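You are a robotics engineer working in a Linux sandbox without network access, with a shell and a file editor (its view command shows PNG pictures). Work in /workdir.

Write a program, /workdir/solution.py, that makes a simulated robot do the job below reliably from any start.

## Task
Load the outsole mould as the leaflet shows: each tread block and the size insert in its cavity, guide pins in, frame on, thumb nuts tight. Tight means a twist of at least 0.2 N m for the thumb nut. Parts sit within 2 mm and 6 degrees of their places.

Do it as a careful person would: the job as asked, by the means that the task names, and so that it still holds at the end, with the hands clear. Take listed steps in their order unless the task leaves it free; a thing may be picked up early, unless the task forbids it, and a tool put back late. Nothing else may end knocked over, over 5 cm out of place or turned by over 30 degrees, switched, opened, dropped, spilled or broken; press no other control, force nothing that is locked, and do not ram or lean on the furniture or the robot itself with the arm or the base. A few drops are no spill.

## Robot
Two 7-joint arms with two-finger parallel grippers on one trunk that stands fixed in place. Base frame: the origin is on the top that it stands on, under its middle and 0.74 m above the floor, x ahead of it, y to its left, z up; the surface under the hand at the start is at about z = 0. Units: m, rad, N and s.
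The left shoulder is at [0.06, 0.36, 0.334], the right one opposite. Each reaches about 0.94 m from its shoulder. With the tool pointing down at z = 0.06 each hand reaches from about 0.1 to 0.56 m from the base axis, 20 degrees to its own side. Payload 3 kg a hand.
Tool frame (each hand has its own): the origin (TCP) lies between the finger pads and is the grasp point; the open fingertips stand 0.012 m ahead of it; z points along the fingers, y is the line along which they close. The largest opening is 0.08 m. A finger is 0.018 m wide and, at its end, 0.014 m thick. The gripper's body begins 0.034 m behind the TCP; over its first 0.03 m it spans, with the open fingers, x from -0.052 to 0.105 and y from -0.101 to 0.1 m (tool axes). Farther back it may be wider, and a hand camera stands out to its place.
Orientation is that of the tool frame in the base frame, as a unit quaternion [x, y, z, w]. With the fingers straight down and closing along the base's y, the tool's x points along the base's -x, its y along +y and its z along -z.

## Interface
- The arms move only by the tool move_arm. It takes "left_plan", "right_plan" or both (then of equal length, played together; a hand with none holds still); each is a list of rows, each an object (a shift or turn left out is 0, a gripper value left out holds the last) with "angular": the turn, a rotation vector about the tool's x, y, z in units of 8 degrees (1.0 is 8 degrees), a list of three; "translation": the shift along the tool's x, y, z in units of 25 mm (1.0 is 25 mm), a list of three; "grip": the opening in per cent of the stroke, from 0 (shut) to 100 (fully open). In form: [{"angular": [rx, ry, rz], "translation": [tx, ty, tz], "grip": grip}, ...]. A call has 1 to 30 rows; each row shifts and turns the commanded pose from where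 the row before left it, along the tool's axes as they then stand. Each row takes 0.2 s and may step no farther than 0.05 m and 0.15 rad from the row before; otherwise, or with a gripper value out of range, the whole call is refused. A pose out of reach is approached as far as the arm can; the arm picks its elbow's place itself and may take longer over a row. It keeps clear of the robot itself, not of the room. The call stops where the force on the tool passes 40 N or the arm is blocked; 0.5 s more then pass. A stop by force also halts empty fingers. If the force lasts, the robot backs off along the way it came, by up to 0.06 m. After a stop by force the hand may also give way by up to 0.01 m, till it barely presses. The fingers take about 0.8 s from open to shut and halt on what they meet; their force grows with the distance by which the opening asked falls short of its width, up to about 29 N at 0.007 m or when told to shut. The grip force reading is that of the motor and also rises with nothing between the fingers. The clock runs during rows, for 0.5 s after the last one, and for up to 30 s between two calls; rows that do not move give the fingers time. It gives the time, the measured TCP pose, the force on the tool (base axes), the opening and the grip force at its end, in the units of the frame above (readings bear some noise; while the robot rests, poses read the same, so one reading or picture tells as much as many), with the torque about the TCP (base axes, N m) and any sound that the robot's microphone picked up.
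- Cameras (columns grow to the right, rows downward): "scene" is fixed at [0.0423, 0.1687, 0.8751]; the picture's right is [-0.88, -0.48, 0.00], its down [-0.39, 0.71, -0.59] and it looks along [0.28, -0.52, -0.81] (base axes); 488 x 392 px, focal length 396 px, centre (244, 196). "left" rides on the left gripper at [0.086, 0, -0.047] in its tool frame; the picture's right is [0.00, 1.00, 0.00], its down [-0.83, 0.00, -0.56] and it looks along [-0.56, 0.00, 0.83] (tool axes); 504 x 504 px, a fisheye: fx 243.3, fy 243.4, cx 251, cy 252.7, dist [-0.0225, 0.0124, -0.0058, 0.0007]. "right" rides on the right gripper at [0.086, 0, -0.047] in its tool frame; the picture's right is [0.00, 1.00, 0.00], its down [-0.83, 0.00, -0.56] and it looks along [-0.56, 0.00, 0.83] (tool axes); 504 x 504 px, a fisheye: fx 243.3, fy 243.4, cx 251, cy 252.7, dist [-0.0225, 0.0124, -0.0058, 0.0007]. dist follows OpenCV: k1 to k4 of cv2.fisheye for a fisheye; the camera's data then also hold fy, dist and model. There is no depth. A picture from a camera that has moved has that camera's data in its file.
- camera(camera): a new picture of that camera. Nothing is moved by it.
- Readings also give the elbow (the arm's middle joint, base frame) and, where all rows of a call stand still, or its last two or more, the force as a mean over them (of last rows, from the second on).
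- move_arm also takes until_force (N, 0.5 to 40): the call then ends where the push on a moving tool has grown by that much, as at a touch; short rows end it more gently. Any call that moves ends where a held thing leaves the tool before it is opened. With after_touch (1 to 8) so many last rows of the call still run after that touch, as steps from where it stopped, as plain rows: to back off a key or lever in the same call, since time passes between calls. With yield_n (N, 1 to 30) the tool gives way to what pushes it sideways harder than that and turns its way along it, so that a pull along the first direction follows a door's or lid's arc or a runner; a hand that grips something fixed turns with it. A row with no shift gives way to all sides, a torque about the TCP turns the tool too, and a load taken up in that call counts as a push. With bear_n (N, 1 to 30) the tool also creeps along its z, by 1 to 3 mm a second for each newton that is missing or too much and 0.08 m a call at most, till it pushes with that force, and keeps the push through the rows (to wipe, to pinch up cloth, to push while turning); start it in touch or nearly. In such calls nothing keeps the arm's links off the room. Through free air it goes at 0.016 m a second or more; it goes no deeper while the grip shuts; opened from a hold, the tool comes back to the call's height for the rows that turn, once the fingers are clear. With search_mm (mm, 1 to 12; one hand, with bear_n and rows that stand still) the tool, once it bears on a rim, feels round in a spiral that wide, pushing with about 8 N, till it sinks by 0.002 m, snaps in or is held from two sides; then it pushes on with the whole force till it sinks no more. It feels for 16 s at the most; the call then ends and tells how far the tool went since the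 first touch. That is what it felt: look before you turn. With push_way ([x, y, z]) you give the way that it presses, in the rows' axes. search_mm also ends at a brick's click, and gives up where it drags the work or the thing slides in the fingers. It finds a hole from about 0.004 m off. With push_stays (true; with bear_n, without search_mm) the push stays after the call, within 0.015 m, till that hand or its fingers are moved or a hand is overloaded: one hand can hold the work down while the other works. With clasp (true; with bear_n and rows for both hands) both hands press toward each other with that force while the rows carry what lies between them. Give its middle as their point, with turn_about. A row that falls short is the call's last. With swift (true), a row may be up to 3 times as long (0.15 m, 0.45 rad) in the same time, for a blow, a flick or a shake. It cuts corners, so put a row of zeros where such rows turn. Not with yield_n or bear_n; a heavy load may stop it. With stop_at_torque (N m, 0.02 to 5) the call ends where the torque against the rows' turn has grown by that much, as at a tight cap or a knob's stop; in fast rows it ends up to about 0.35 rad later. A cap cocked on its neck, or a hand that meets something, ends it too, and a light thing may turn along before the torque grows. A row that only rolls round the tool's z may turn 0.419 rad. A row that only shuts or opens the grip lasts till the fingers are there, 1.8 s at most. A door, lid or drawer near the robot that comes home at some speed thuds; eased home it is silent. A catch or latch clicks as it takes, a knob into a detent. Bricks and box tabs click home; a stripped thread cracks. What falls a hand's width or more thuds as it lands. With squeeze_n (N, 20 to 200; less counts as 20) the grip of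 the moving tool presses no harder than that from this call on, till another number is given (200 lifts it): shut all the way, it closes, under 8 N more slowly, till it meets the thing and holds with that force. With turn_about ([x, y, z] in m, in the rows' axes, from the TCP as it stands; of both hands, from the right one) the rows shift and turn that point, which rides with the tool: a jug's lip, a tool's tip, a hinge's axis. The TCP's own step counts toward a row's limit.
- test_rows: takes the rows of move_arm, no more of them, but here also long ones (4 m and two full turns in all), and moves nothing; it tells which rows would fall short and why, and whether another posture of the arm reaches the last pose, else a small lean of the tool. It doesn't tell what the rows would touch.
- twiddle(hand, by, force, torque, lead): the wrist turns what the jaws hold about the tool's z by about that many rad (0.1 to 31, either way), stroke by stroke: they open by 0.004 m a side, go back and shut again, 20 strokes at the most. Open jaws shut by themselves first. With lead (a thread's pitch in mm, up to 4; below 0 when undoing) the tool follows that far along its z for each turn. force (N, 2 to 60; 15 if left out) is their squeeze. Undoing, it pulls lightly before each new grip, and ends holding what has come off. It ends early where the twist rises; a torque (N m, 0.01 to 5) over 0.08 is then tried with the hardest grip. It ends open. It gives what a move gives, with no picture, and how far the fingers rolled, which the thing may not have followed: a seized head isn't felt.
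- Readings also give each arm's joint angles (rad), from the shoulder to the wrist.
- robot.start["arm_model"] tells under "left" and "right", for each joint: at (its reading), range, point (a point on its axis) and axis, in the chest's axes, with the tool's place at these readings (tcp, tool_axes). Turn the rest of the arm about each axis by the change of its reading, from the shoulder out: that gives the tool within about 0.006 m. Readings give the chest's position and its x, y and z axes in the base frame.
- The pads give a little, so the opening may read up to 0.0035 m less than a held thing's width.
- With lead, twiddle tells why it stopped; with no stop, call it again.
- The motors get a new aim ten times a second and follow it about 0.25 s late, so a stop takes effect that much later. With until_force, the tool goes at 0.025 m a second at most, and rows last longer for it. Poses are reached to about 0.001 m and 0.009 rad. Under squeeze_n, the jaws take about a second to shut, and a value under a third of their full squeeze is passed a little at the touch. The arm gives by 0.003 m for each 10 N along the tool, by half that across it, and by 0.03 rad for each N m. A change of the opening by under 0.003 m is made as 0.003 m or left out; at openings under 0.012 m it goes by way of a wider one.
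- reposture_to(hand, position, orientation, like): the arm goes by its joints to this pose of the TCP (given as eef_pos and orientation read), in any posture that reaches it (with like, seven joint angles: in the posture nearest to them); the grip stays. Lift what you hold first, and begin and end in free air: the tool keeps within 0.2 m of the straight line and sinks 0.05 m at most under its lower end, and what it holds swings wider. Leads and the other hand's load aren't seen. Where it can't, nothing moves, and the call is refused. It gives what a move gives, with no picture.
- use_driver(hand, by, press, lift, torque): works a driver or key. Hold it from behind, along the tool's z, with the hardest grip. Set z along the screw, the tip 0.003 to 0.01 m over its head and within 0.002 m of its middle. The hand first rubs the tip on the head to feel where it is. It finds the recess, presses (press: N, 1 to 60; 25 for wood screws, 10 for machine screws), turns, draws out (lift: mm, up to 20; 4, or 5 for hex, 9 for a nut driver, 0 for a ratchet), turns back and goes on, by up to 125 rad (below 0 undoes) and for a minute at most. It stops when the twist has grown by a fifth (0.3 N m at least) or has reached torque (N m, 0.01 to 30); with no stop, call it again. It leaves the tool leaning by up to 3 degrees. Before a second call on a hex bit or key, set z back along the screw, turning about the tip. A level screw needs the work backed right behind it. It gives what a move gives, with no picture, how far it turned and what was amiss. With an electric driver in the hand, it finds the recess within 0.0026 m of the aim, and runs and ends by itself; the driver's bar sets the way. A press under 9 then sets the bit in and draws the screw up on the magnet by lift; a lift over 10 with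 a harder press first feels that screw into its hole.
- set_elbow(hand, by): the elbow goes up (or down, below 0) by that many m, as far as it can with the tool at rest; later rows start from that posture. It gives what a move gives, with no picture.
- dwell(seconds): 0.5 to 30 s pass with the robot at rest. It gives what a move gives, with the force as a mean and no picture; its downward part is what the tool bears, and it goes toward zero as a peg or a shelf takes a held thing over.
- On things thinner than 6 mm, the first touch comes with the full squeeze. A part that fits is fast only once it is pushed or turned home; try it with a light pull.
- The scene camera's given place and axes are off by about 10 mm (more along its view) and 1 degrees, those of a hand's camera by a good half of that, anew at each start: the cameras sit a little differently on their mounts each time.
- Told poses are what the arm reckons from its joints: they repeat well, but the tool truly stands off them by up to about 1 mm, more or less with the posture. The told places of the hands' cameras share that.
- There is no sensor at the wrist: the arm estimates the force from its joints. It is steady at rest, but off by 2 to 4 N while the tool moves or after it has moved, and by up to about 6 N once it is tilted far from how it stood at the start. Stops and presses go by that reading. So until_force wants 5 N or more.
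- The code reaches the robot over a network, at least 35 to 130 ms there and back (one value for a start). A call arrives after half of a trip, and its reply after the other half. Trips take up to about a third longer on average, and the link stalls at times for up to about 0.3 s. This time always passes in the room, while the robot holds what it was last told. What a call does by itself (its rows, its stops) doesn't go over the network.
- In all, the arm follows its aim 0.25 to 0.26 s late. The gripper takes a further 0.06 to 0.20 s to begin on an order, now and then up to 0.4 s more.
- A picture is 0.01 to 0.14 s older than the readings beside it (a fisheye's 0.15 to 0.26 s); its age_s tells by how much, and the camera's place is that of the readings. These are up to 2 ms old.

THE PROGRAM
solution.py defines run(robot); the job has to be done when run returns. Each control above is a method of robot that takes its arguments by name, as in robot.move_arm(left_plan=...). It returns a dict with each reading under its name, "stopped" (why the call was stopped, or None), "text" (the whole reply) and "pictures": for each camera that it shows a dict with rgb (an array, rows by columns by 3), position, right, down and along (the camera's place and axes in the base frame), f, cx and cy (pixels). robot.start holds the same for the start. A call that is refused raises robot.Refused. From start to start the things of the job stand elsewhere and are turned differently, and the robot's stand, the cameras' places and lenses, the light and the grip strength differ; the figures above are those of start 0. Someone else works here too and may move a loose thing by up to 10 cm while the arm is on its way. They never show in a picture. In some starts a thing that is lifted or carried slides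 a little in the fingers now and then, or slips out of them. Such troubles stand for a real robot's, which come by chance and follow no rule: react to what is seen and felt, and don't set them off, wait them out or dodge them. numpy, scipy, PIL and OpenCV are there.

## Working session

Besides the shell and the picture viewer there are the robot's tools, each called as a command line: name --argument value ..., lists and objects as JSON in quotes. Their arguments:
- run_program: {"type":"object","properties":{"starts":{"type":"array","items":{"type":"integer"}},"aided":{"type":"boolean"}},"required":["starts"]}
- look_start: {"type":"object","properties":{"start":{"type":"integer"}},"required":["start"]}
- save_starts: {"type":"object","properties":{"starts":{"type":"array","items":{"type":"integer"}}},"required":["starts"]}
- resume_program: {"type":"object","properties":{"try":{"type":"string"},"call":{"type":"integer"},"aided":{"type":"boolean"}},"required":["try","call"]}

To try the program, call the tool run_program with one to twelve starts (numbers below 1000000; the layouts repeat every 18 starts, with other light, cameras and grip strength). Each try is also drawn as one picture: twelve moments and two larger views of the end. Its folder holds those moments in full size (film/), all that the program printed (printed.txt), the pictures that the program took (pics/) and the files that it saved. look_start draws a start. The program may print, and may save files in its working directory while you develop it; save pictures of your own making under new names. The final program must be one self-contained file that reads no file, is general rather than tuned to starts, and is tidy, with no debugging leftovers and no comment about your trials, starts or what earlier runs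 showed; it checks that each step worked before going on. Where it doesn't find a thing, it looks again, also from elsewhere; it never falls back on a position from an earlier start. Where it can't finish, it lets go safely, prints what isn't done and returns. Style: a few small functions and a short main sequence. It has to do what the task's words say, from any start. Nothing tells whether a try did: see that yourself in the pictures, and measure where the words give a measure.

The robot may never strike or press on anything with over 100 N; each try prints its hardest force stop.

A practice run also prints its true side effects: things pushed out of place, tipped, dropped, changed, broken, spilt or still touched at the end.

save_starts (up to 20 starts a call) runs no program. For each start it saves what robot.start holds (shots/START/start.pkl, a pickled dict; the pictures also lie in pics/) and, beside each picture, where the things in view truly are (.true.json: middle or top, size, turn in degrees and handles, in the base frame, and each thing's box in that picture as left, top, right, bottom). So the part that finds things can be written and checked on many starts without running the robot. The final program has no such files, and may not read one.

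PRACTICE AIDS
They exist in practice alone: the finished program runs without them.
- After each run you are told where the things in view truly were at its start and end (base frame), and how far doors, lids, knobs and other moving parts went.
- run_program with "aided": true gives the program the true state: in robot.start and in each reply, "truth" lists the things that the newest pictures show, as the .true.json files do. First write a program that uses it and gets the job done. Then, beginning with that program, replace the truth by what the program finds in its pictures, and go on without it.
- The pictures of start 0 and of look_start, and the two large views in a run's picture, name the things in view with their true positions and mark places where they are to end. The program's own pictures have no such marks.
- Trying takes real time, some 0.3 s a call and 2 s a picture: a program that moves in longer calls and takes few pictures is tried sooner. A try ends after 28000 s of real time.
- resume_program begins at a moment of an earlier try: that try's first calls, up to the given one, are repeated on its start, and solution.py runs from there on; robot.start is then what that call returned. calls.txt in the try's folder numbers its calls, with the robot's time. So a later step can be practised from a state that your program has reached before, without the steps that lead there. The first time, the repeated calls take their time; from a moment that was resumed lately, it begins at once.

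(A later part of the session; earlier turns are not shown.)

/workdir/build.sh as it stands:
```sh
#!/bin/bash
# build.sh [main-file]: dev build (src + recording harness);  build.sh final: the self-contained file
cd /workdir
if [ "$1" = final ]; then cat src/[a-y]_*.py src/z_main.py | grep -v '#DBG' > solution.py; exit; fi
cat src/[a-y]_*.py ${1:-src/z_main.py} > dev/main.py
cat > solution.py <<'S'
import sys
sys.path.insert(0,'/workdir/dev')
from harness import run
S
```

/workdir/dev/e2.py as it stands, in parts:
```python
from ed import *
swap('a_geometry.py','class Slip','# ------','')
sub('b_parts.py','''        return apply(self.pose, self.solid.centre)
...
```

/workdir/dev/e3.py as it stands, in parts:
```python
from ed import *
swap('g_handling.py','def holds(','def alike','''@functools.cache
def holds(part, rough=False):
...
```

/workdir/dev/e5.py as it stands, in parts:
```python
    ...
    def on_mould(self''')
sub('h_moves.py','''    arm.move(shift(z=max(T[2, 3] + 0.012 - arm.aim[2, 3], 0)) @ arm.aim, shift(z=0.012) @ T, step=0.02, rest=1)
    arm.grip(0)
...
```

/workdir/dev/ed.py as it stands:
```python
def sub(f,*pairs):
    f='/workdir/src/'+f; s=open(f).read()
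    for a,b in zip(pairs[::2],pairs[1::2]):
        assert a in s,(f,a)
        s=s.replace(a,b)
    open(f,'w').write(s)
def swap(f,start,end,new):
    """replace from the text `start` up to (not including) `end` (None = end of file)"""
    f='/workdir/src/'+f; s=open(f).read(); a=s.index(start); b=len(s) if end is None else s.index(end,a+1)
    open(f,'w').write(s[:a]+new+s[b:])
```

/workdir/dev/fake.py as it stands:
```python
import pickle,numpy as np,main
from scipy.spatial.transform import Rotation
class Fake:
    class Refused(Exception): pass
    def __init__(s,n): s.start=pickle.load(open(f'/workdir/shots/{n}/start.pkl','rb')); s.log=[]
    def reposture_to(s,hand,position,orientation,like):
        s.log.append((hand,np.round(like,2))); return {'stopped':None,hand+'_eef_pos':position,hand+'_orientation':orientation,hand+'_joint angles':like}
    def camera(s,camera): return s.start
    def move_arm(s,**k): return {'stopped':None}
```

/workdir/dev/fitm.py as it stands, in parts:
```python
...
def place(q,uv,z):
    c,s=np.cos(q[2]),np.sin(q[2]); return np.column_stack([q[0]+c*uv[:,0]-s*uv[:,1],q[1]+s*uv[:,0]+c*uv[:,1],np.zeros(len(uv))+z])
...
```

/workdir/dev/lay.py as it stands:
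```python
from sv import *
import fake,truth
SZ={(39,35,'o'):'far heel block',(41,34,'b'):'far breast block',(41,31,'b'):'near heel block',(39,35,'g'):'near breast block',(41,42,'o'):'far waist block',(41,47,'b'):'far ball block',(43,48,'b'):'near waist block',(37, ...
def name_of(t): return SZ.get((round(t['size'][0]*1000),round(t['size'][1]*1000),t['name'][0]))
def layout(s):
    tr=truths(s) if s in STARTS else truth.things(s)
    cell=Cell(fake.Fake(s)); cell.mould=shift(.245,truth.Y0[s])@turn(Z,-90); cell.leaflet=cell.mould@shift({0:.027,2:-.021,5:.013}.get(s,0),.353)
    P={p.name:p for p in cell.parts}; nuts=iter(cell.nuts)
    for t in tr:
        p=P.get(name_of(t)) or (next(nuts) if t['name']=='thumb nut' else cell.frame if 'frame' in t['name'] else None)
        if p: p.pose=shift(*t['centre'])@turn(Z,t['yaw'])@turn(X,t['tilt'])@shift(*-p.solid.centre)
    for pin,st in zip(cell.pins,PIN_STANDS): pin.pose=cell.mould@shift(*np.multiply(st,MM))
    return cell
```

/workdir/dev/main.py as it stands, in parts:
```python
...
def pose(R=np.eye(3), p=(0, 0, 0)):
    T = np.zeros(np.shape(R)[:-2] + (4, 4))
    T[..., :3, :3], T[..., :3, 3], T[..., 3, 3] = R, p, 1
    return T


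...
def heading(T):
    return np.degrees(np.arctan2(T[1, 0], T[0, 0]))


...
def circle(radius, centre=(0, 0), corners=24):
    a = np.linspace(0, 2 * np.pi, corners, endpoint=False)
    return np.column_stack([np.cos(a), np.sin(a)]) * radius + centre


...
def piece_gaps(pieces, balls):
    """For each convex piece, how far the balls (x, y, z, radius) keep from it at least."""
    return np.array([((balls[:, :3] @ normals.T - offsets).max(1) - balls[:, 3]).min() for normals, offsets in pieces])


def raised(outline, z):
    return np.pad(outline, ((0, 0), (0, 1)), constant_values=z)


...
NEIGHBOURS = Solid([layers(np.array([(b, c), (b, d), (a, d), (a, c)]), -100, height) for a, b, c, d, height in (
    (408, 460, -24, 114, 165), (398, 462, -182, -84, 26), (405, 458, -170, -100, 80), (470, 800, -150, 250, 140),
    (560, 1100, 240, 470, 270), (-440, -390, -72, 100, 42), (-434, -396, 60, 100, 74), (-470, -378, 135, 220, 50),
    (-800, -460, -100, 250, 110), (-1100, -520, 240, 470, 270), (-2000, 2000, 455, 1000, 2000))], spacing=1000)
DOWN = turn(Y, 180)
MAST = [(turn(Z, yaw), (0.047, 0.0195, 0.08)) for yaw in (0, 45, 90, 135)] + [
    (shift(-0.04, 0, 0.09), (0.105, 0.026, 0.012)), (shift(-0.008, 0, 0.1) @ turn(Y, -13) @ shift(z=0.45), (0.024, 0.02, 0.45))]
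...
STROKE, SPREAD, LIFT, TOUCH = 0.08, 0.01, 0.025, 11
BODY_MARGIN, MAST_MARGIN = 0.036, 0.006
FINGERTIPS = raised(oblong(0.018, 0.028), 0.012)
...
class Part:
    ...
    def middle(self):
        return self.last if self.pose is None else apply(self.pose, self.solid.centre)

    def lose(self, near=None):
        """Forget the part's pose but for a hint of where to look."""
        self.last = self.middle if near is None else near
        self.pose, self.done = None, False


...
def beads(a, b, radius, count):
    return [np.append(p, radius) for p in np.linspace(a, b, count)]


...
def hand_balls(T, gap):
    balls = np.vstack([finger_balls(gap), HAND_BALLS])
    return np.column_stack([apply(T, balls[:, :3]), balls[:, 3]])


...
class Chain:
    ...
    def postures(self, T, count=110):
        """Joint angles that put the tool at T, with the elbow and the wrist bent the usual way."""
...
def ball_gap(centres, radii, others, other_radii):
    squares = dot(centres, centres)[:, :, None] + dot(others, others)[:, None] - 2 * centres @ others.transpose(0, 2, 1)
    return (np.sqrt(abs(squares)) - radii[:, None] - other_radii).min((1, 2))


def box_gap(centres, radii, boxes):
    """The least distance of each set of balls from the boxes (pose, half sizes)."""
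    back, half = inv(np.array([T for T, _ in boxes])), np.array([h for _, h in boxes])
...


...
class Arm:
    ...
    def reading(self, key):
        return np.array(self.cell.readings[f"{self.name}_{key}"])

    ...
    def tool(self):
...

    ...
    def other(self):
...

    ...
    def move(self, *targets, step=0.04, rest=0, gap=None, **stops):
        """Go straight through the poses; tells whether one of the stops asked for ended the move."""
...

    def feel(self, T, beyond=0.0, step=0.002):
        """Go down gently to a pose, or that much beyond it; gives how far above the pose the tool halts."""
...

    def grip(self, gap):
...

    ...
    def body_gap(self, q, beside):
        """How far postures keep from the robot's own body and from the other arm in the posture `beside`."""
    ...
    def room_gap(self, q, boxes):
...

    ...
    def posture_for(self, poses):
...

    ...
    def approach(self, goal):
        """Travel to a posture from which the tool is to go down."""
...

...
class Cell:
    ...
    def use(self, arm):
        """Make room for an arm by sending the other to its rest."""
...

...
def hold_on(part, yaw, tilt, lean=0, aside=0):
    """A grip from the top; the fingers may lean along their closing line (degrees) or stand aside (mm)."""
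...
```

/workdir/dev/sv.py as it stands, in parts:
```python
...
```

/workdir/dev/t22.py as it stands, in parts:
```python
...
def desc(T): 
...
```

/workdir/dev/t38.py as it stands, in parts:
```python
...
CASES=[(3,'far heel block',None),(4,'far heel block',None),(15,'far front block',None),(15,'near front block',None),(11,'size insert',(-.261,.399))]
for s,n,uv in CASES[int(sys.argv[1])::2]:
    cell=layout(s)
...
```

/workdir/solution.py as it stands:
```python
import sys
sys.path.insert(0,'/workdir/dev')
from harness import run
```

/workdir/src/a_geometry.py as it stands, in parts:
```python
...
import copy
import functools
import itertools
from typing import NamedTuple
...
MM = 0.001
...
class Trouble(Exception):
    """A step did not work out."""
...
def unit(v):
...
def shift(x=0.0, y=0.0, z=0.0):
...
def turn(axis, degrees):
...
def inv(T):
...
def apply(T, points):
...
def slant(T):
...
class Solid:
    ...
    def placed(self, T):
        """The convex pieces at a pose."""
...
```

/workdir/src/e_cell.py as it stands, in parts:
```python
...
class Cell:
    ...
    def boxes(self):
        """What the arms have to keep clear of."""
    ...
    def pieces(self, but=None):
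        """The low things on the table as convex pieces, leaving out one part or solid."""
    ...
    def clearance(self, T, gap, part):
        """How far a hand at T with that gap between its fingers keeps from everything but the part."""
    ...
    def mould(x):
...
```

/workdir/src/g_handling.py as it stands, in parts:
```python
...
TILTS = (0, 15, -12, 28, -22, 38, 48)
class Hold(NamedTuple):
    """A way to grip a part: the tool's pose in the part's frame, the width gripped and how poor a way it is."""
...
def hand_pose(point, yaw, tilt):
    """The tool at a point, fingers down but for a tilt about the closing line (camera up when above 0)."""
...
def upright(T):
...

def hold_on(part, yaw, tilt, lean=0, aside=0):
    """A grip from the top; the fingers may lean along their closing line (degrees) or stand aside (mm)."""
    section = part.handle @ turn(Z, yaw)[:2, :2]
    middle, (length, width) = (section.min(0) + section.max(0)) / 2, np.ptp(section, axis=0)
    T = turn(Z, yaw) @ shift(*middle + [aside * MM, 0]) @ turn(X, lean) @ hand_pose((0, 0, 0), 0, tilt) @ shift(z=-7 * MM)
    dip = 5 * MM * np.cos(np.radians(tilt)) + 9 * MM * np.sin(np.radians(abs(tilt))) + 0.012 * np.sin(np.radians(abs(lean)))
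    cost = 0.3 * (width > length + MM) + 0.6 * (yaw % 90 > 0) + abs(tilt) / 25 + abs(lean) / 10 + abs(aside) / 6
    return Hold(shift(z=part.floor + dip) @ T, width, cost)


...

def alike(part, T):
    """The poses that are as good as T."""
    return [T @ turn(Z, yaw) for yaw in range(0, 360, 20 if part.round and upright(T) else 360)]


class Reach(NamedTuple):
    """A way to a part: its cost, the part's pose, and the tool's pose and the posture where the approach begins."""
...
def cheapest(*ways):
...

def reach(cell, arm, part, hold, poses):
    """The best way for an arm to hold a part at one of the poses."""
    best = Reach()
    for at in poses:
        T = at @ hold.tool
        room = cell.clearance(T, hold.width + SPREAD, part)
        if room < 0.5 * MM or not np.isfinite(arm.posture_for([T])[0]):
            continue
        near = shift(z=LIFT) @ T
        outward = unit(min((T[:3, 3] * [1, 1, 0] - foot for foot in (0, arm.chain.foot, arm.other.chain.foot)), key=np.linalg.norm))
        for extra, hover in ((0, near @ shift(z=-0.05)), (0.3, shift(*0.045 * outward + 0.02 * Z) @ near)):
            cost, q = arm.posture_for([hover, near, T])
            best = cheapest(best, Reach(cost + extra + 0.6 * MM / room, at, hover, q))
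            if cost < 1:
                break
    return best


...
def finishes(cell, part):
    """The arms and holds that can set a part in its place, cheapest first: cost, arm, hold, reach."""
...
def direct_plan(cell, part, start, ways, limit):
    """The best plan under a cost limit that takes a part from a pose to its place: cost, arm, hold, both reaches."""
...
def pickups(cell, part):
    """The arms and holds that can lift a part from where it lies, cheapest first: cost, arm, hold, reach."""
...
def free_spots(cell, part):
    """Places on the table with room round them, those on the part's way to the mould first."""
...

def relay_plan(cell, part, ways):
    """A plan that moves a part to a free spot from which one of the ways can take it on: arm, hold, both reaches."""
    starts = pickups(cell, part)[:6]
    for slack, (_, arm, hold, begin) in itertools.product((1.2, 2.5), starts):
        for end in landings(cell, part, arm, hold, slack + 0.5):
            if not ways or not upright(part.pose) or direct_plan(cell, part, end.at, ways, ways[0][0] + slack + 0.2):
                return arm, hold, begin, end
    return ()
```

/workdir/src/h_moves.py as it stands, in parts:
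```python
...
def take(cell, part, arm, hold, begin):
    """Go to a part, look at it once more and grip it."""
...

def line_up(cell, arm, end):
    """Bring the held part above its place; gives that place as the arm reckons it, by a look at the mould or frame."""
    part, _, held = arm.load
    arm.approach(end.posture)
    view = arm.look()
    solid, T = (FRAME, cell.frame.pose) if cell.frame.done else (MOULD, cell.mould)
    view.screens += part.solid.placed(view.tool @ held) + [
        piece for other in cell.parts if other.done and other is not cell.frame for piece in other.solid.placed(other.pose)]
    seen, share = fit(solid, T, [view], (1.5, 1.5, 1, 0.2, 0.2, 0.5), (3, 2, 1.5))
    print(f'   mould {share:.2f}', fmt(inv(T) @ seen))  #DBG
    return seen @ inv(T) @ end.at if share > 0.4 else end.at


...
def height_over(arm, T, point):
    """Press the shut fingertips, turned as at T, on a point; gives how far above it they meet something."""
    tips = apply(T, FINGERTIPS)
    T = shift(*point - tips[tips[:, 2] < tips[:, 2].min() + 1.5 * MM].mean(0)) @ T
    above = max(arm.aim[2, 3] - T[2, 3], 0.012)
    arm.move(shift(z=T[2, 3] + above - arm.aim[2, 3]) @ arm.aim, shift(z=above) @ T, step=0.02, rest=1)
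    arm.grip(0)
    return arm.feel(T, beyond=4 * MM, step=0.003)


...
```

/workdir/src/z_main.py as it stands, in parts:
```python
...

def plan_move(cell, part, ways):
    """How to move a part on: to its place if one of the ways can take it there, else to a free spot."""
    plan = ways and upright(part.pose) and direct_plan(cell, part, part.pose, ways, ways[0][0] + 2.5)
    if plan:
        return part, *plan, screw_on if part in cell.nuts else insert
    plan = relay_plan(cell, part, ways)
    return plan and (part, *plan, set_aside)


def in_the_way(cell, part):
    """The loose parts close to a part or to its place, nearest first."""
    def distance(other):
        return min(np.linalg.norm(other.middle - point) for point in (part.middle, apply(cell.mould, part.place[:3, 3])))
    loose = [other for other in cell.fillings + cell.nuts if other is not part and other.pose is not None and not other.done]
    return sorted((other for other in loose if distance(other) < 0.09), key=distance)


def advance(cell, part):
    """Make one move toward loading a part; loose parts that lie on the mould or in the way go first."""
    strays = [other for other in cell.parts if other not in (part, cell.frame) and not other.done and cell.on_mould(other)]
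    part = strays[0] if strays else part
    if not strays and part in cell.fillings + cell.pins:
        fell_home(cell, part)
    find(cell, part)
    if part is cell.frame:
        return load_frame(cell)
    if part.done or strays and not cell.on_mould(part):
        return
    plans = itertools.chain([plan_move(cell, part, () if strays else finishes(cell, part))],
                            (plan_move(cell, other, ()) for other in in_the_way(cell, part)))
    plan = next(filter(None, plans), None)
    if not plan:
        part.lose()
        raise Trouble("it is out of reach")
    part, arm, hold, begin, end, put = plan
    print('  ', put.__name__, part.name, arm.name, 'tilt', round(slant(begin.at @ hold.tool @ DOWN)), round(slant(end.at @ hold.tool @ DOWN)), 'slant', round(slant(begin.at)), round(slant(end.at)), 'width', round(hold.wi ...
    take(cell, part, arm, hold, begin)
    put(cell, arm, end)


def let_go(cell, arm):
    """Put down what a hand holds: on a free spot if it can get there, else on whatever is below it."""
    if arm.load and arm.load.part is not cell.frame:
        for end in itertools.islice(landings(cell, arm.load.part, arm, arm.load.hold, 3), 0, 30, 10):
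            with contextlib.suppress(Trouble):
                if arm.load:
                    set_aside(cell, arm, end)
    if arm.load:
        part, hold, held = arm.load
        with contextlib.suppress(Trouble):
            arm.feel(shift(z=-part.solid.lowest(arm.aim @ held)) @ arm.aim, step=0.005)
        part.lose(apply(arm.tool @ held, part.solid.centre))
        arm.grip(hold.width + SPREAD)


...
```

```bash
cd /workdir/dev; sed -i 's/CASES\[int(sys.argv\[1\])::2\]/[CASES[int(i)] for i in sys.argv[1:]]/' t38.py; OMP_NUM_THREADS=1 timeout 550 python t38.py 1; cat t22.py | head -8
```

```text
4 far heel block [ 147. -493.] 36 1 3
   1.7 0.6 0.7 r 300 40 -24 7 6.1 lean to -1 by 45, side -24
   0.8 10.6 -0.2 r 320 30 0 7 3.0 lean to -7 by 29, side 0
   -0.3 -0.9 -1.4 r 320 40 -12 -7 4.6 lean to 6 by 41, side -12
   -1.2 -3.2 -1.5 r 310 48 -24 -7 6.1 lean to 3 by 52, side -24
   1.7 0.6 0.7 r 300 40 -24 7 6.1 lean to -1 by 45, side -24
from lay import *
import sys,time
CASES=[(1,'size insert'),(3,'far heel block'),(4,'far heel block'),(5,'far breast block'),(6,'far heel block'),(6,'near heel block'),(7,'size insert'),(10,'far heel block'),(12,'toe block'),(14,'near waist block'),(15,'far ball block'),(15,'far front block'),(15,'near front block')]
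def desc(T): 
    z=-T[:3,2]; return 'lean to %d by %d, side %d'%(np.degrees(np.arctan2(z[1],z[0])),slant(T@DOWN),np.degrees(np.arcsin(T[2,1])))
if __name__=='__main__':
  for s,n in CASES[int(sys.argv[1])::2]:
    cell=layout(s)
```

View /workdir/shots/4/pics/000_scene.png

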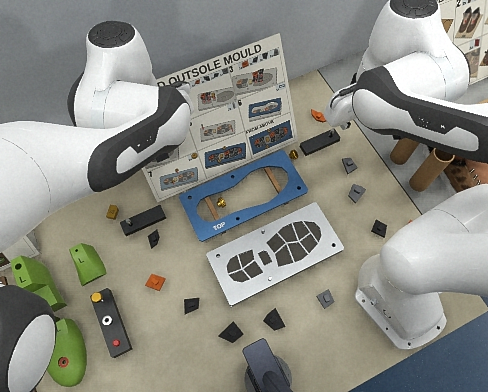

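```bash
cd /workdir/dev; cat > t44.py <<'E'
from lay import *
from t22 import desc
cell=layout(4); p=cell.fillings[1]; print(p.middle,heading(p.pose)); rng=np.random.default_rng(0)
def ev(x,arm):
    h=hold_on(p,*x); T=p.pose@h.tool; b=hand_balls(T,h.width+SPREAD); c,r=b[None,:,:3],b[:,3]
    bx=[box_gap(c,r,[B])[0] for B in cell.boxes()+MAST]; feet=ball_gap(c,r,cell.feet[None,:,:3],cell.feet[:,3])[0]-BODY_MARGIN; pc=piece_gaps(cell.pieces(p),b).min()
    if min(min(bx[1:]),feet,pc)<-.01: return -1,None
    q=arm.chain.postures(T)[::2]
    if not len(q): return -1,None
    bg=arm.body_gap(q,arm.other.rest); rg=arm.room_gap(q,cell.boxes()[1:]); i=np.minimum(bg+.004,rg).argmax()
    return min(min(bx[1:]),feet+.004,pc+.004,bg[i]+.004,rg[i]),(np.argmin(bx[1:]),np.round(np.array([min(bx[1:]),feet,pc,bg[i],rg[i]])*1e3,1),desc(T))
for arm in cell.arms:
    R=[]
    for _ in range(6000):
        x=np.array([rng.uniform(0,360),rng.uniform(-30,65),rng.uniform(-35,35),rng.uniform(-11,11)]); s,i=ev(x,arm)
        if s>-1: R.append((s,x,i))
    R.sort(key=lambda r:-r[0]); print(arm.name,len(R))
    for s,x,i in R[:6]:
        for _ in range(150):
            y=(x+rng.normal(0,[3,3,3,1.5])).clip([-999,-30,-35,-11],[999,65,35,11]); s2,i2=ev(y,arm)
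            if s2>s: s,x,i=s2,y,i2
        print('  %.1f'%(s*1e3),x.round(),i)
E
OMP_NUM_THREADS=1 timeout 550 python t44.py
```

```text
[ 0.15 -0.49  0.01] 33.0
left 8
  -35.9 [59. 29. 35.  4.] (np.int64(1), array([  3.2, -10. ,   8.9, -39.9,   3.2]), 'lean to 45 by 43, side 35')
  -44.7 [140. -16.  35.  -9.] (np.int64(2), array([ 31.9,  -6.6,  -8.4, -48.7,  33.9]), 'lean to 55 by 38, side 35')
  -29.5 [145. -30.  35. -11.] (np.int64(1), array([ 21.9,  -2.5,  -6.4, -33.5,  21.9]), 'lean to 43 by 44, side 35')
  -46.9 [136. -23.  35.   0.] (np.int64(3), array([ 29.3,  -2.6,  -9.1, -50.9,  29.3]), 'lean to 42 by 40, side 35')
  -45.6 [69. 20. 35.  2.] (np.int64(1), array([ -4.5,  -7.6,  12.9, -49.6,  -4.5]), 'lean to 44 by 39, side 35')
  -53.7 [122.  -5.  35. -10.] (np.int64(3), array([ 27.2,  -5.1,  -7.8, -57.7,  27.1]), 'lean to 57 by 35, side 35')
right 83
  14.4 [232.   1. -35.  -7.] (np.int64(1), array([14.6, 10.5, 25.3, 10.4, 14.6]), 'lean to -7 by 35, side -35')
  4.1 [141. -30.   5.  -6.] (np.int64(3), array([ 4.1,  5.9, 19.9,  5.9,  4.1]), 'lean to 1 by 30, side 4')
  5.7 [293.  41. -34.   6.] (np.int64(1), array([7.8, 1.7, 3.6, 1.7, 7.8]), 'lean to 0 by 50, side -33')
  13.9 [56.  0. 35.  5.] (np.int64(3), array([13.9, 13.1, 25.1, 13. , 13.9]), 'lean to -1 by 35, side 35')
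  14.7 [223. -10. -35.  11.] (np.int64(3), array([14.8, 10.8, 21.3, 10.7, 14.8]), 'lean to 3 by 35, side -34')
  3.6 [124. -27.  35. -11.] (np.int64(1), array([ 3.6, 21.6, -0.3, 16.5,  3.7]), 'lean to 25 by 43, side 35')
```

```bash
cd /workdir; cat > dev/e6.py <<'E'
from ed import *
swap('g_handling.py','def hold_on(','def alike','''def touching(T, point):
    """The tool turned as at T with the lowest spot of its shut fingertips on a point."""
    tips = apply(T, FINGERTIPS)
    return shift(*point - tips[tips[:, 2] < tips[:, 2].min() + 1.5 * MM].mean(0)) @ T


def hold_on(part, yaw, tilt):
    """A grip from the top."""
    section = part.handle @ turn(Z, yaw)[:2, :2]
    middle, (length, width) = (section.min(0) + section.max(0)) / 2, np.ptp(section, axis=0)
    dip = 5 * MM * np.cos(np.radians(tilt)) + 9 * MM * np.sin(np.radians(abs(tilt)))
    T = turn(Z, yaw) @ hand_pose((*middle, part.floor + dip), 0, tilt) @ shift(z=-7 * MM)
    return Hold(T, width, 0.3 * (width > length + MM) + 0.6 * (yaw % 90 > 0) + abs(tilt) / 25)


def holds(part, rough=False):
    """The ways to grip a part from its top, best first; rough ones only serve to move it elsewhere."""
    yaws = range(0, 360, 360 if part.round else 15 if rough else 90)
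    return sorted((hold_on(part, yaw, tilt) for yaw, tilt in itertools.product(yaws, TILTS)), key=lambda hold: hold.cost)


''')
swap('g_handling.py','def relay_plan',None,open('../src/g_handling.py').read().split('def relay_plan')[1].join(['def relay_plan',''])+'''

def drag_plan(cell, part):
    """A plan that draws a part toward a free spot with the shut fingertips: arm, hold, both reaches."""
    corners, best = apply(part.pose, part.solid.corners), (np.inf,)
    top = corners[corners[:, 2] > corners[:, 2].max() - 1.5 * MM].mean(0)
    others = cell.pieces(part) + NEIGHBOURS.placed(cell.mould)
    ways = [0.07 * unit((spot - top) * [1, 1, 0]) for spot in free_spots(cell, part)[:40]]
    ways.sort(key=lambda way: -min(piece_gaps(others, np.array(beads(part.middle + way / 3, part.middle + way, 0, 5))).min(), 0.03))
    for arm, yaw, tilt, lean in itertools.product(cell.arms, range(0, 360, 15), (0, 20, -20, 40), (0, 20, -20, 35, -35)):
        T = touching(turn(Z, yaw) @ turn(X, lean) @ hand_pose((0, 0, 0), 0, tilt), top)
        hold = Hold(inv(part.pose) @ T, 0, (abs(tilt) + abs(lean)) / 50 + 0.01 / max(cell.clearance(T, 0, part), 1e-6))
        begin = reach(cell, arm, part, hold, [part.pose]) if hold.cost < min(best[0], 8) else Reach()
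        for way in ways[:4] if hold.cost + begin.cost < best[0] else []:
            end = reach(cell, arm, part, hold, [shift(*way) @ part.pose])
            cost, q = arm.posture_for([begin.hover, T, shift(*way / 2) @ T, shift(*way) @ T])
            best = cheapest(best, (hold.cost + begin.cost + end.cost + cost, arm, hold, begin._replace(posture=q), end))
    return best[1:]
''')
sub('h_moves.py','''    tips = apply(T, FINGERTIPS)
    T = shift(*point - tips[tips[:, 2] < tips[:, 2].min() + 1.5 * MM].mean(0)) @ T
''','''    T = touching(T, point)
''','''def line_up''','''def drag(cell, part, arm, hold, begin, end):
    """Press the shut fingertips on a part and draw it over the table."""
    cell.use(arm)
    arm.approach(begin.posture)
    arm.grip(0)
    T = begin.at @ hold.tool
    arm.move(shift(z=LIFT) @ T)
    print('   drag', arm.feel(T, beyond=2.5 * MM) * 1000, arm.reading('force'))  #DBG
    arm.feel(T, beyond=2.5 * MM)
    part.lose(apply(end.at, part.solid.centre))
    arm.move(end.at @ inv(begin.at) @ arm.aim, step=0.005, until_force=20)
    arm.hover = shift(z=0.05) @ arm.aim


def line_up''')
swap('z_main.py','def plan_move','def in_the_way','''def move_on(cell, part, ways):
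    """Move a part to its place if one of the ways can take it there, else to a free spot; tells whether it could."""
    direct = ways and upright(part.pose) and direct_plan(cell, part, part.pose, ways, ways[0][0] + 2.5)
    plan = direct or relay_plan(cell, part, ways)
    if plan:
        arm, hold, begin, end = plan
        print('  ', 'direct' if direct else 'relay', part.name, arm.name, 'tilt', round(slant(begin.at @ hold.tool @ DOWN)), round(slant(end.at @ hold.tool @ DOWN)), 'slant', round(slant(begin.at)), round(slant(end.at)), 'width', round(hold.width * 1000), f'{hold.cost:.1f} {begin.cost:.1f} {end.cost:.1f}', end.sweep or '')  #DBG
        take(cell, part, arm, hold, begin)
        (set_aside if not direct else screw_on if part in cell.nuts else insert)(cell, arm, end)
    return bool(plan)


''')
swap('z_main.py','    plans = itertools.chain','def let_go','''    ways = () if strays else finishes(cell, part)
    if move_on(cell, part, ways) or any(move_on(cell, other, ()) for other in in_the_way(cell, part)):
        return
    plan = drag_plan(cell, part)
    if not plan:
        part.lose()
        raise Trouble("it is out of reach")
    drag(cell, part, *plan)


''')
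sub('a_geometry.py','import functools\n','import functools\n')
E
cd dev; python e6.py; cd ..; ./build.sh; cd dev; cat > t19.py <<'E'
from lay import *
from t22 import desc
import sys,time
def hd(h): return round(slant(h.tool@DOWN))
for s in map(int,sys.argv[1:]):
    cell=layout(s); t0=time.time(); out=[]
    for n in cell.nuts:
        if n.pose is not None and n.middle[2]>.02: n.pose=None
    for p in cell.fillings+cell.pins:
        if p.pose is None: out.append('?'); continue
        W=finishes(cell,p)
        if not W: out.append('NOPLACE'); continue
        r=direct_plan(cell,p,p.pose,W,W[0][0]+2.5)
        if r: out.append('%s%.1f+%.1f%s'%(r[0].name[0],r[2].cost,r[3].cost,'t%d'%hd(r[1]) if hd(r[1]) else ''))
        else:
            t1=time.time(); r=relay_plan(cell,p,W)
            if r: out.append('[%s%.1f t%d %.0fs]'%(r[0].name[0],r[2].cost,hd(r[1]),time.time()-t1))
            else:
                r=drag_plan(cell,p)
                out.append('\n   DRAG(%s %s %s %s)'%(p.name,(p.middle[:2]*1000).round(),[o.name for o in in_the_way(cell,p)],r and (r[0].name,desc(r[2].at@r[1].tool),'room %.1f'%(cell.clearance(r[2].at@r[1].tool,0,p)*1e3),round(r[2].cost,1),((r[3].at-r[2].at)[:2,3]*1e3).round(),round(time.time()-t1))))
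        p.pose=cell.mould@p.place
    print(s,truth.Y0[s],' '.join(out),round(time.time()-t0),flush=True)
E
export OMP_NUM_THREADS=1; (timeout 570 python t19.py 3 4 15 0 1 2 5 6 7 > /tmp/a.txt 2>&1 &  timeout 570 python t19.py 8 9 10 11 12 13 14 16 17 > /tmp/b.txt 2>&1; wait); cat /tmp/a.txt /tmp/b.txt
```

```text
3 -0.05 r0.5+1.0 
   DRAG(far heel block [ 622. -305.] ['size insert'] ()) r0.7+0.6 r0.3+0.4 l0.7+0.6t22 l0.5+0.4 l0.5+0.4 r0.3+1.0 r0.5+0.6t15 [l1.1 t12 1s] l0.6+0.6t12 [l0.6 t22 1s] r0.4+0.3 l0.5+0.4t12 10
4 -0.15 l0.5+0.6 
   DRAG(far heel block [ 147. -493.] ['size insert', 'near front block'] ()) r0.4+0.8 r0.4+0.7 l0.8+0.7t12 l1.1+0.4 l1.0+0.4 l1.2+1.3t12 [r0.8 t22 2s] [r1.1 t0 1s] [r1.0 t48 1s] r0.4+1.0t38 r0.4+0.4 r0.4+0.9t48 13
15 -0.2 l1.4+0.6 l0.7+0.4t12 l0.5+0.4t12 l0.4+0.4 r0.8+2.1 [r1.0 t0 2s] [l0.7 t38 1s] l0.4+0.9 r0.4+0.8t48 
   DRAG(far front block [ 129. -460.] ['far ball block', 'near ball block', 'near front block', 'far waist block', 'near waist block'] ()) 
   DRAG(near front block [ 133. -533.] ['near ball block', 'far front block', 'far ball block', 'near waist block', 'far waist block'] ('right', 'lean to -14 by 35, side -35', 'room 6.0', np.float64(1.4), array([39., 58.]), 2)) r0.8+1.4t28 r0.4+0.5 r0.4+1.0t48 14
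0 -0.35 l0.4+0.8t22 r0.4+1.4t22 l0.6+1.0 l0.4+0.7t12 r0.6+1.1t48 l0.4+0.8t22 l0.4+1.1t22 l0.9+2.1t22 [r0.6 t12 0s] r0.7+0.7t48 r0.6+0.8t48 r0.8+1.3t28 l0.4+0.4 r0.4+1.2t28 5
1 -0.35 [l0.8 t0 1s] [r0.9 t28 2s] l0.6+0.9 l0.3+0.7t12 [r0.4 t0 2s] l0.6+0.7t28 l0.6+1.1t22 l0.4+1.0t38 r0.4+1.2t38 r0.5+1.4t28 r0.4+1.5t38 r0.5+1.2t28 l0.4+0.4 r0.4+1.2t28 10
2 -0.35 [l1.0 t22 0s] r0.6+1.0t28 l0.6+0.9 l0.3+0.6t12 r0.4+1.7t28 [r0.7 t0 1s] l0.5+1.0t28 r0.7+1.3t38 r0.9+1.2t38 r0.7+0.7t48 [r0.5 t0 1s] r0.4+1.2t28 l0.4+0.4 r0.3+1.2t28 9
5 -0.05 r0.4+0.6t12 [l0.7 t22 2s] r1.0+0.7t22 r0.3+0.4 l0.4+0.7t12 r0.9+0.7 [r1.3 t12 2s] r0.4+1.0 l0.8+0.9 [l1.1 t48 1s] l0.5+0.9 [r1.0 t12 1s] r0.4+0.3 l0.6+0.4t12 20
6 -0.05 r0.7+1.0 
   DRAG(far heel block [  31. -240.] ['size insert'] ()) r1.2+0.7t12 
   DRAG(near heel block [620. 214.] ['far heel block', 'far breast block', 'size insert'] ()) l0.6+0.7t12 [l0.8 t48 1s] r0.5+0.7t12 r0.3+1.0 [l0.7 t22 1s] l0.7+0.5t12 l0.5+0.9 l0.6+0.4 r0.4+0.3 l0.5+0.4t12 15
7 -0.05 [r0.8 t28 1s] l0.5+0.7 r0.8+0.7t22 r0.6+0.9 l0.5+0.6t22 r0.7+0.5t22 r0.4+0.9 r0.3+1.0 l1.0+0.4 [l0.9 t12 1s] l0.5+0.9 r0.4+1.0t15 r0.4+0.3 l0.5+0.4t12 10
8 -0.05 r0.6+1.0 l0.4+0.7 r0.9+0.7t22 r0.9+0.6t15 r0.7+1.0 l0.4+0.4 r0.5+0.9 r0.4+1.3 l0.5+0.7t12 l0.5+0.5t12 r0.8+2.0 l0.9+0.7t12 r0.4+0.3 l0.5+0.4t12 10
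9 -0.05 r0.7+0.7t12 l0.7+0.7 ? r0.6+0.4 [l1.0 t22 0s] l0.7+0.4 r0.3+0.9 l0.4+0.5 ? ? l0.4+0.4 [r0.8 t12 1s] r0.4+0.3 l0.5+0.4t12 8
10 -0.25 l0.8+0.7 [r1.0 t48 1s] l0.9+0.5t12 l0.6+0.4 [r0.5 t48 1s] l1.1+0.7 r0.6+1.3t38 l0.3+0.8t15 [r0.5 t12 1s] [r0.4 t38 12s] [r1.1 t0 1s] r0.5+1.5t28 l0.4+0.3 r0.4+1.0t48 22
11 -0.35 l0.5+1.3t12 r0.4+0.8t28 [l0.8 t12 1s] l0.7+0.7t15 r0.7+0.8t48 [l0.9 t22 1s] r0.4+1.1t28 l0.4+1.0t38 r0.8+1.2t38 r0.5+1.8t38 [r0.6 t0 1s] r0.4+1.3t28 l0.4+0.4 r0.4+1.2t28 10
12 -0.3 l0.8+0.7t12 [r0.8 t28 4s] [r1.0 t22 0s] l0.6+0.7t12 [r1.2 t0 5s] l0.6+0.8t15 l0.3+0.8t15 l0.5+1.6t12 r0.6+1.4t38 r1.6+1.3t48 [r0.8 t0 1s] [r0.8 t0 0s] l0.4+0.3 r0.4+0.7t48 15
13 -0.05 r0.4+1.0 ? r0.4+0.5 r0.3+0.4 r0.4+0.9 ? r0.6+0.7t12 ? l0.5+0.5t12 l0.6+0.4 l0.6+0.9 l0.3+0.4 r0.4+0.3 l0.5+0.4t12 7
14 -0.35 l0.8+1.3t12 r0.7+1.2t28 l0.3+0.9 l0.3+0.7t12 [r0.7 t12 3s] l0.4+1.6t15 l0.5+1.1t22 l0.6+2.2t22 r0.6+1.2t38 [r0.4 t0 0s] r0.6+0.8t48 r0.4+1.3t28 l0.4+0.4 r0.4+1.2t28 10
16 -0.05 l0.6+0.6 [l0.9 t22 1s] [r1.4 t22 2s] r0.7+0.4 l0.4+0.7t12 r0.4+0.7 r0.4+0.9 r0.3+1.0 l1.0+0.4 l1.1+0.7t15 l0.7+1.2t22 l0.7+0.4 r0.4+0.3 l0.5+0.4t12 14
17 -0.35 l0.7+0.7t28 r0.7+1.1t28 l0.8+0.9 [r0.6 t0 0s] [r1.1 t38 1s] l0.6+0.7t28 [l0.7 t0 1s] l0.4+1.0t38 [r1.0 t0 0s] r0.5+1.5t28 r0.3+1.5t38 r0.6+1.3t28 l0.4+0.4 r0.4+1.2t28 8
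```

```bash
cd /workdir/dev; cat > t45.py <<'E'
from lay import *
from t22 import desc
import time
for s,n in [(3,'far heel block'),(4,'far heel block'),(6,'far heel block'),(6,'near heel block'),(15,'far front block'),(15,'near front block')]:
    cell=layout(s)
    for p in cell.fillings:
        if p.name==n: break
        p.pose=cell.mould@p.place
    part=p; corners=apply(part.pose, part.solid.corners); top = corners[corners[:, 2] > corners[:, 2].max() - 1.5 * MM].mean(0); R=[]; t0=time.time()
    for yaw, tilt, lean in itertools.product(range(0, 360, 15), (0, 20, -20, 40,55), (0, 20, -20, 35, -35)):
        T = touching(turn(Z, yaw) @ turn(X, lean) @ hand_pose((0, 0, 0), 0, tilt), top); room=cell.clearance(T,0,p)
        if room>0:
            for arm in cell.arms:
                c=arm.posture_for([T])[0]
                if np.isfinite(c): R.append((room,arm.name,round(c,1),round(reach(cell,arm,p,Hold(inv(p.pose)@T,0,0),[p.pose]).cost,1),yaw,tilt,lean,desc(T)))
    R.sort(key=lambda r:-r[0]); print(s,n,(p.middle[:2]*1000).round(),len(R),round(time.time()-t0))
    for r in R[:5]: print('   %.1f'%(r[0]*1e3),*r[1:])
E
OMP_NUM_THREADS=1 timeout 550 python t45.py
```

```text
3 far heel block [ 622. -305.] 3 0
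   2.6 right 1.7 1.5 225 55 -20 lean to -121 by 57, side -20
   0.2 right 0.9 inf 240 55 -20 lean to -106 by 57, side -20
   0.2 right 1.3 inf 240 55 0 lean to -120 by 54, side 0
4 far heel block [ 147. -493.] 1 0
   6.0 right 1.8 inf 90 0 35 lean to 0 by 35, side 35
6 far heel block [  31. -240.] 0 0
6 near heel block [620. 214.] 3 0
   7.8 left 0.9 inf 120 55 20 lean to 106 by 57, side 20
   6.4 left 1.1 1.1 240 -20 35 lean to 117 by 39, side 35
   6.4 right 1.0 0.9 270 -20 35 lean to 147 by 39, side 35
15 far front block [ 129. -460.] 0 0
15 near front block [ 133. -533.] 10 1
   6.6 right 1.5 1.6 270 0 -35 lean to 0 by 35, side -35
   6.4 right 1.7 inf 75 20 35 lean to 17 by 39, side 35
   6.4 right 1.3 1.3 240 -20 -35 lean to 2 by 39, side -35
   6.0 right 1.3 1.4 255 0 -35 lean to -14 by 35, side -35
   5.7 right 1.4 1.4 60 20 35 lean to 2 by 39, side 35
```

```bash
cd /workdir; cat > dev/e7.py <<'E'
from ed import *
swap('g_handling.py','def drag_plan',None,'''def fingertip_holds(cell, part):
    """Ways to press the shut fingertips on a part from all sides, the roomiest first."""
    points, found = apply(part.pose, part.solid.points), []
    points = points + 6 * MM * unit((part.middle - points) * [1, 1, 0])
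    points = points[points[:, 2] > part.middle[2] - MM]
    for yaw, tilt, lean in cell.rng.uniform((0, -35, -50), (360, 65, 50), (12000, 3)):
        T = touching(turn(Z, yaw) @ turn(X, lean) @ DOWN @ turn(Y, tilt), cell.rng.choice(points))
        room = cell.clearance(T, SPREAD, part)
        if room > 0.5 * MM:
            found.append(Hold(inv(part.pose) @ T, 0, slant(T @ DOWN) / 60 + 0.01 / room))
    return sorted(found, key=lambda hold: hold.cost)


def drag_plan(cell, part):
    """A plan that draws a part with the shut fingertips to where there is more room: arm, hold, both reaches."""
    def room(way):
        path = np.linspace(part.middle + way / 4, part.middle + way, 5)
        return min(piece_gaps(cell.pieces(part), np.pad(path, ((0, 0), (0, 1)))).min() / 0.03, 1) * min(
            box_gap(path[None, -1:] + 0.1 * Z, np.zeros(1), cell.boxes()[1:] + MAST)[0],
            (np.linalg.norm(cell.feet[:, :3] - path[-1], axis=1) - cell.feet[:, 3]).min() - BODY_MARGIN)

    ways, best = sorted(raised(circle(0.06), 0), key=room)[:-7:-1], (np.inf,)
    for hold, arm in itertools.product(fingertip_holds(cell, part), cell.arms):
        begin = reach(cell, arm, part, hold, [part.pose]) if hold.cost + 2 < best[0] else Reach()
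        for rank, way in enumerate(ways if hold.cost + begin.cost < best[0] else []):
            end = reach(cell, arm, part, hold, [shift(*way) @ part.pose])
            cost, q = arm.posture_for([begin.hover] + [shift(*way * share) @ part.pose @ hold.tool for share in (0, 0.3, 0.6, 1)])
            best = cheapest(best, (hold.cost + begin.cost + end.cost + cost + rank / 5, arm, hold, begin._replace(posture=q), end))
    return best[1:]
''')
E
cd dev; python e7.py; cd ..; ./build.sh; cd dev; cat > t45.py <<'E'
from lay import *
from t22 import desc
import time
for s,n,uv in [(3,'far heel block',0),(4,'far heel block',0),(6,'far heel block',0),(6,'near heel block',0),(15,'far front block',0),(15,'near front block',0),(11,'size insert',(-.261,.399))]:
    cell=layout(s)
    for p in cell.fillings:
        if p.name==n: break
        p.pose=cell.mould@p.place; p.done=True
    if uv: p.pose=cell.mould@shift(*uv)@turn(Z,20)
    t0=time.time(); r=drag_plan(cell,p)
    print(s,n,(p.middle[:2]*1000).round(),r and (r[0].name,desc(r[2].at@r[1].tool),'room %.1f'%(cell.clearance(r[2].at@r[1].tool,0,p)*1e3),round(r[2].cost,1),((r[3].at-r[2].at)[:2,3]*1e3).round()),round(time.time()-t0))
    if r: p.pose=r[3].at; print('    then',len(pickups(cell,p)))
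E
OMP_NUM_THREADS=1 timeout 550 python t45.py
```

```text
3 far heel block [ 622. -305.] ('right', 'lean to -108 by 51, side -16', 'room 5.3', np.float64(0.9), array([-58., -16.])) 4
    then 14
4 far heel block [ 147. -493.] () 3
6 far heel block [  31. -240.] ('right', 'lean to 53 by 61, side 3', 'room 6.0', np.float64(0.8), array([42., 42.])) 3
    then 12
6 near heel block [620. 214.] ('left', 'lean to 96 by 32, side -13', 'room 8.9', np.float64(0.7), array([-30.,  52.])) 3
    then 17
15 far front block [ 129. -460.] ('right', 'lean to -12 by 56, side -15', 'room 7.0', np.float64(0.8), array([60.,  0.])) 3
    then 11
15 near front block [ 133. -533.] ('right', 'lean to 2 by 35, side -31', 'room 13.1', np.float64(1.5), array([58., 16.])) 7
    then 4
11 size insert [642. -89.] ('right', 'lean to 124 by 55, side 12', 'room 3.6', np.float64(1.2), array([-58.,  16.])) 3
    then 20
```

```bash
cd /workdir/dev; cat > t46.py <<'E'
from lay import *
from t22 import desc
cell=layout(4); p=cell.fillings[1]; cell.fillings[0].pose=cell.mould@cell.fillings[0].place
H=fingertip_holds(cell,p); print(len(H)); arm=cell.arms[1]
for h in H[:14]:
    T=p.pose@h.tool; near=shift(z=LIFT)@T
    print('%.1f %.1f'%(h.cost,cell.clearance(T,SPREAD,p)*1e3),desc(T),[round(arm.posture_for([t])[0],1) for t in (T,near,near@shift(z=-.05))],round(reach(cell,arm,p,h,[p.pose]).cost,1),
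      [(a,round(cell.clearance(shift(*.06*apply(turn(Z,a),X))@T,SPREAD,p)*1e3)) for a in (-15,0,15,30)])
for q in cell.parts:
    if q.pose is not None and np.linalg.norm(q.middle-p.middle)<.2: print(q.name,(q.middle*1e3).round())
E
OMP_NUM_THREADS=1 timeout 550 python t46.py
```

```text
67
1.2 14.9 lean to 21 by 29, side 27 [inf, inf, inf] inf [(-15, -41), (0, -43), (15, -30), (30, -16)]
1.3 7.7 lean to 120 by 2, side 0 [inf, inf, inf] inf [(-15, -35), (0, -47), (15, -38), (30, -24)]
1.4 10.0 lean to 24 by 22, side 21 [inf, inf, inf] inf [(-15, -36), (0, -38), (15, -32), (30, -17)]
1.8 7.2 lean to -18 by 24, side 18 [inf, inf, inf] inf [(-15, -37), (0, -48), (15, -36), (30, -22)]
1.8 8.1 lean to -2 by 33, side -33 [np.float64(1.7), inf, np.float64(2.2)] inf [(-15, -14), (0, 1), (15, 12), (30, 12)]
1.8 6.8 lean to -18 by 19, side 15 [inf, inf, inf] inf [(-15, -37), (0, -43), (15, -36), (30, -21)]
1.8 5.8 lean to -161 by 7, side -7 [inf, inf, inf] inf [(-15, -38), (0, -40), (15, -33), (30, -19)]
1.9 6.9 lean to 7 by 29, side 29 [inf, inf, inf] inf [(-15, -39), (0, -46), (15, -33), (30, -19)]
1.9 7.0 lean to -9 by 30, side 29 [inf, inf, inf] inf [(-15, -38), (0, -43), (15, -35), (30, -20)]
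1.9 6.1 lean to -83 by 18, side -3 [inf, inf, inf] inf [(-15, -35), (0, -51), (15, -38), (30, -23)]
2.0 6.6 lean to -3 by 26, side 26 [inf, inf, inf] inf [(-15, -42), (0, -46), (15, -31), (30, -16)]
2.0 5.3 lean to -150 by 8, side -8 [inf, inf, inf] inf [(-15, -38), (0, -41), (15, -35), (30, -20)]
2.0 6.8 lean to -10 by 34, side 31 [np.float64(1.6), np.float64(1.8), inf] inf [(-15, -39), (0, -50), (15, -34), (30, -20)]
2.1 6.5 lean to -3 by 33, side -33 [np.float64(1.9), inf, np.float64(1.8)] inf [(-15, -8), (0, 8), (15, 11), (30, 7)]
far heel block [ 147. -493.   10.]
near ball block [ 293. -415.   10.]
near front block [ 182. -416.   10.]
```

```bash
cd /workdir; cat > dev/e8.py <<'E'
from ed import *
sub('g_handling.py','def reach(cell, arm, part, hold, poses):','def reach(cell, arm, part, hold, poses, lift=LIFT):','        near = shift(z=LIFT) @ T\n        outward','        near = shift(z=lift) @ T\n        outward',
'begin = reach(cell, arm, part, hold, [part.pose]) if','begin = reach(cell, arm, part, hold, [part.pose], 0.008) if')
sub('h_moves.py','''    arm.move(shift(z=LIFT) @ T)
    print('   drag', arm.feel(T, beyond=2.5 * MM) * 1000, arm.reading('force'))  #DBG
    arm.feel(T, beyond=2.5 * MM)
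''','''    arm.move(shift(z=0.008) @ T, step=0.005, until_force=TOUCH)
    height = arm.feel(T, beyond=3 * MM)
    print('   drag', height * 1000, arm.reading('force'))  #DBG
''','''    arm.hover = shift(z=0.05) @ arm.aim
''','''    arm.hover = end.hover
''')
swap('z_main.py','def in_the_way','def advance','''def neighbours(cell, part, point):
    """The other loose parts close to a point, nearest first."""
    loose = [(np.linalg.norm(other.middle - point), other) for other in cell.fillings + cell.nuts
             if other is not part and other.pose is not None and not other.done]
    return [other for distance, other in sorted(loose, key=lambda near: near[0]) if distance < 0.1]


''')
swap('z_main.py','    ways = () if strays else finishes','    plan = drag_plan','''    ways = () if strays else finishes(cell, part)
    if (ways or strays) and move_on(cell, part, ways):
        return
    crowded = part.middle if ways or strays else apply(cell.mould, part.place[:3, 3])
    if any(move_on(cell, other, ()) for other in neighbours(cell, part, crowded)):
        return
''')
sub('z_main.py','    plan = drag_plan(cell, part)\n','    plan = (ways or strays) and drag_plan(cell, part)\n')
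E
cd dev; python e8.py; cd ..; ./build.sh; cd dev; sed -i 's/^    if uv: p.pose.*/&\n    for o in neighbours(cell,p,p.middle): o.pose=None\n    print(len(pickups(cell,p)))/' t45.py; OMP_NUM_THREADS=1 timeout 550 python t45.py
```

```text
0
3 far heel block [ 622. -305.] ('right', 'lean to -105 by 36, side -28', 'room 4.5', np.float64(1.1), array([-16., -58.])) 7
    then 12
0
4 far heel block [ 147. -493.] () 4
0
6 far heel block [  31. -240.] ('right', 'lean to 53 by 61, side 3', 'room 6.0', np.float64(0.9), array([42., 42.])) 5
    then 12
0
6 near heel block [620. 214.] ('left', 'lean to 96 by 32, side -13', 'room 8.9', np.float64(0.7), array([-30.,  52.])) 6
    then 17
0
15 far front block [ 129. -460.] () 7
0
15 near front block [ 133. -533.] ('right', 'lean to 2 by 35, side -31', 'room 13.1', np.float64(1.3), array([58., 16.])) 14
    then 4
0
11 size insert [642. -89.] ('right', 'lean to 124 by 55, side 12', 'room 3.6', np.float64(1.2), array([-58.,  16.])) 6
    then 20
```

```bash
cd /workdir/dev; cat > t46.py <<'E'
from lay import *
from t22 import desc
for s,i in ((4,1),(15,9)):
  cell=layout(s); p=cell.fillings[i]
  for o in cell.fillings[:i]: o.pose=cell.mould@o.place; o.done=True
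  for o in neighbours(cell,p,p.middle): o.pose=None
  H=fingertip_holds(cell,p); print(len(H)); arm=cell.arms[1]; n=0
  for h in H:
    T=p.pose@h.tool; near=shift(z=.008)@T
    if not np.isfinite(arm.posture_for([T])[0]): continue
    n+=1
    if n<9: print('%.1f %.1f'%(h.cost,cell.clearance(T,SPREAD,p)*1e3),desc(T),np.array([arm.posture_for([t])[0] for t in (T,near,near@shift(z=-.05))]).round(1),round(reach(cell,arm,p,h,[p.pose],.008).cost,1),
      [(a,round(cell.clearance(shift(*.06*apply(turn(Z,a),X))@T,SPREAD,p)*1e3),round(float(reach(cell,arm,p,h,[shift(*.06*apply(turn(Z,a),X))@p.pose]).cost),1)) for a in (-15,0,15,30)])
  print(n)
  part=p
  def room(way):
        path = np.linspace(part.middle + way / 4, part.middle + way, 5)
        return min(piece_gaps(cell.pieces(part), np.pad(path, ((0, 0), (0, 1)))).min() / 0.03, 1) * min(
            box_gap(path[None, -1:] + 0.1 * Z, np.zeros(1), cell.boxes()[1:] + MAST)[0],
            (np.linalg.norm(cell.feet[:, :3] - path[-1], axis=1) - cell.feet[:, 3]).min() - BODY_MARGIN)
  print([(15*i,round(room(w)*1e3)) for i,w in enumerate(raised(circle(.06),0))])
E
OMP_NUM_THREADS=1 timeout 550 python t46.py
```

```text
76
1.8 8.1 lean to -2 by 33, side -33 [1.7 inf 2.3] inf [(-15, -14, inf), (0, 1, inf), (15, 12, 1.1), (30, 12, 1.2)]
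2.0 6.8 lean to -10 by 34, side 31 [1.6 1.6 inf] inf [(-15, -39, inf), (0, -50, inf), (15, -34, inf), (30, -20, inf)]
2.1 6.5 lean to -3 by 33, side -33 [1.9 inf 1.6] inf [(-15, -8, inf), (0, 8, 1.4), (15, 11, 1.2), (30, 7, 1.2)]
2.7 4.6 lean to -13 by 32, side 29 [ 2. inf inf] inf [(-15, -39, inf), (0, -46, inf), (15, -34, inf), (30, -19, inf)]
2.9 4.1 lean to -8 by 27, side 26 [2.3 inf inf] inf [(-15, -36, inf), (0, -51, inf), (15, -37, inf), (30, -23, inf)]
3.4 3.6 lean to -12 by 36, side -35 [1.8 1.7 inf] inf [(-15, -12, inf), (0, 4, inf), (15, 7, 1.2), (30, 1, 1.5)]
7.1 1.5 lean to -10 by 37, side 33 [2.4 2.4 inf] inf [(-15, -36, inf), (0, -51, inf), (15, -37, inf), (30, -23, inf)]
7
[(0, 66), (15, 74), (30, 60), (45, 45), (60, 30), (75, 15), (90, 1), (105, -8), (120, -13), (135, -11), (150, -3), (165, 9), (180, 23), (195, 39), (210, 44), (225, 36), (240, 32), (255, 30), (270, 30), (285, 35), (300, 45), (315, 39), (330, 41), (345, 52)]
50
1.8 8.6 lean to -21 by 35, side 23 [1.3 1.4 1.3] 1.5 [(-15, 5, inf), (0, 9, 1.1), (15, 9, 1.1), (30, 9, 1.1)]
1.8 8.3 lean to -23 by 37, side 25 [1.3 1.1 1.5] 1.4 [(-15, 1, inf), (0, 8, 1.3), (15, 8, 1.1), (30, 8, 1.1)]
2.4 7.0 lean to -12 by 56, side -15 [0.7 0.5 0.6] 0.8 [(-15, 2, inf), (0, 7, 0.7), (15, 7, 0.6), (30, 5, 0.6)]
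2.4 5.5 lean to -66 by 34, side -16 [1.5 1.4 1.3] 1.6 [(-15, -4, inf), (0, 6, inf), (15, 6, 1.7), (30, 6, inf)]
2.5 6.2 lean to -10 by 56, side -9 [0.8 0.5 1.6] 1.1 [(-15, -6, inf), (0, 6, 1.2), (15, 6, 0.7), (30, 6, 0.6)]
2.8 5.0 lean to -27 by 50, side -9 [1.6 1.  1.9] 1.7 [(-15, -4, inf), (0, 9, inf), (15, 9, 0.6), (30, 9, 0.6)]
3.1 4.4 lean to -15 by 51, side -11 [1.2 1.2 0.9] 1.3 [(-15, -11, inf), (0, 4, inf), (15, 9, 0.7), (30, 9, 0.6)]
6.1 1.9 lean to -23 by 54, side -10 [1.1 1.3 0.9] 1.5 [(-15, -2, inf), (0, 11, inf), (15, 11, 0.6), (30, 11, 0.6)]
16
[(0, 51), (15, 40), (30, 27), (45, 13), (60, -2), (75, -17), (90, -32), (105, -43), (120, -49), (135, -47), (150, -39), (165, -26), (180, -12), (195, 4), (210, 19), (225, 32), (240, 44), (255, 54), (270, 61), (285, 66), (300, 69), (315, 68), (330, 65), (345, 59)]
```

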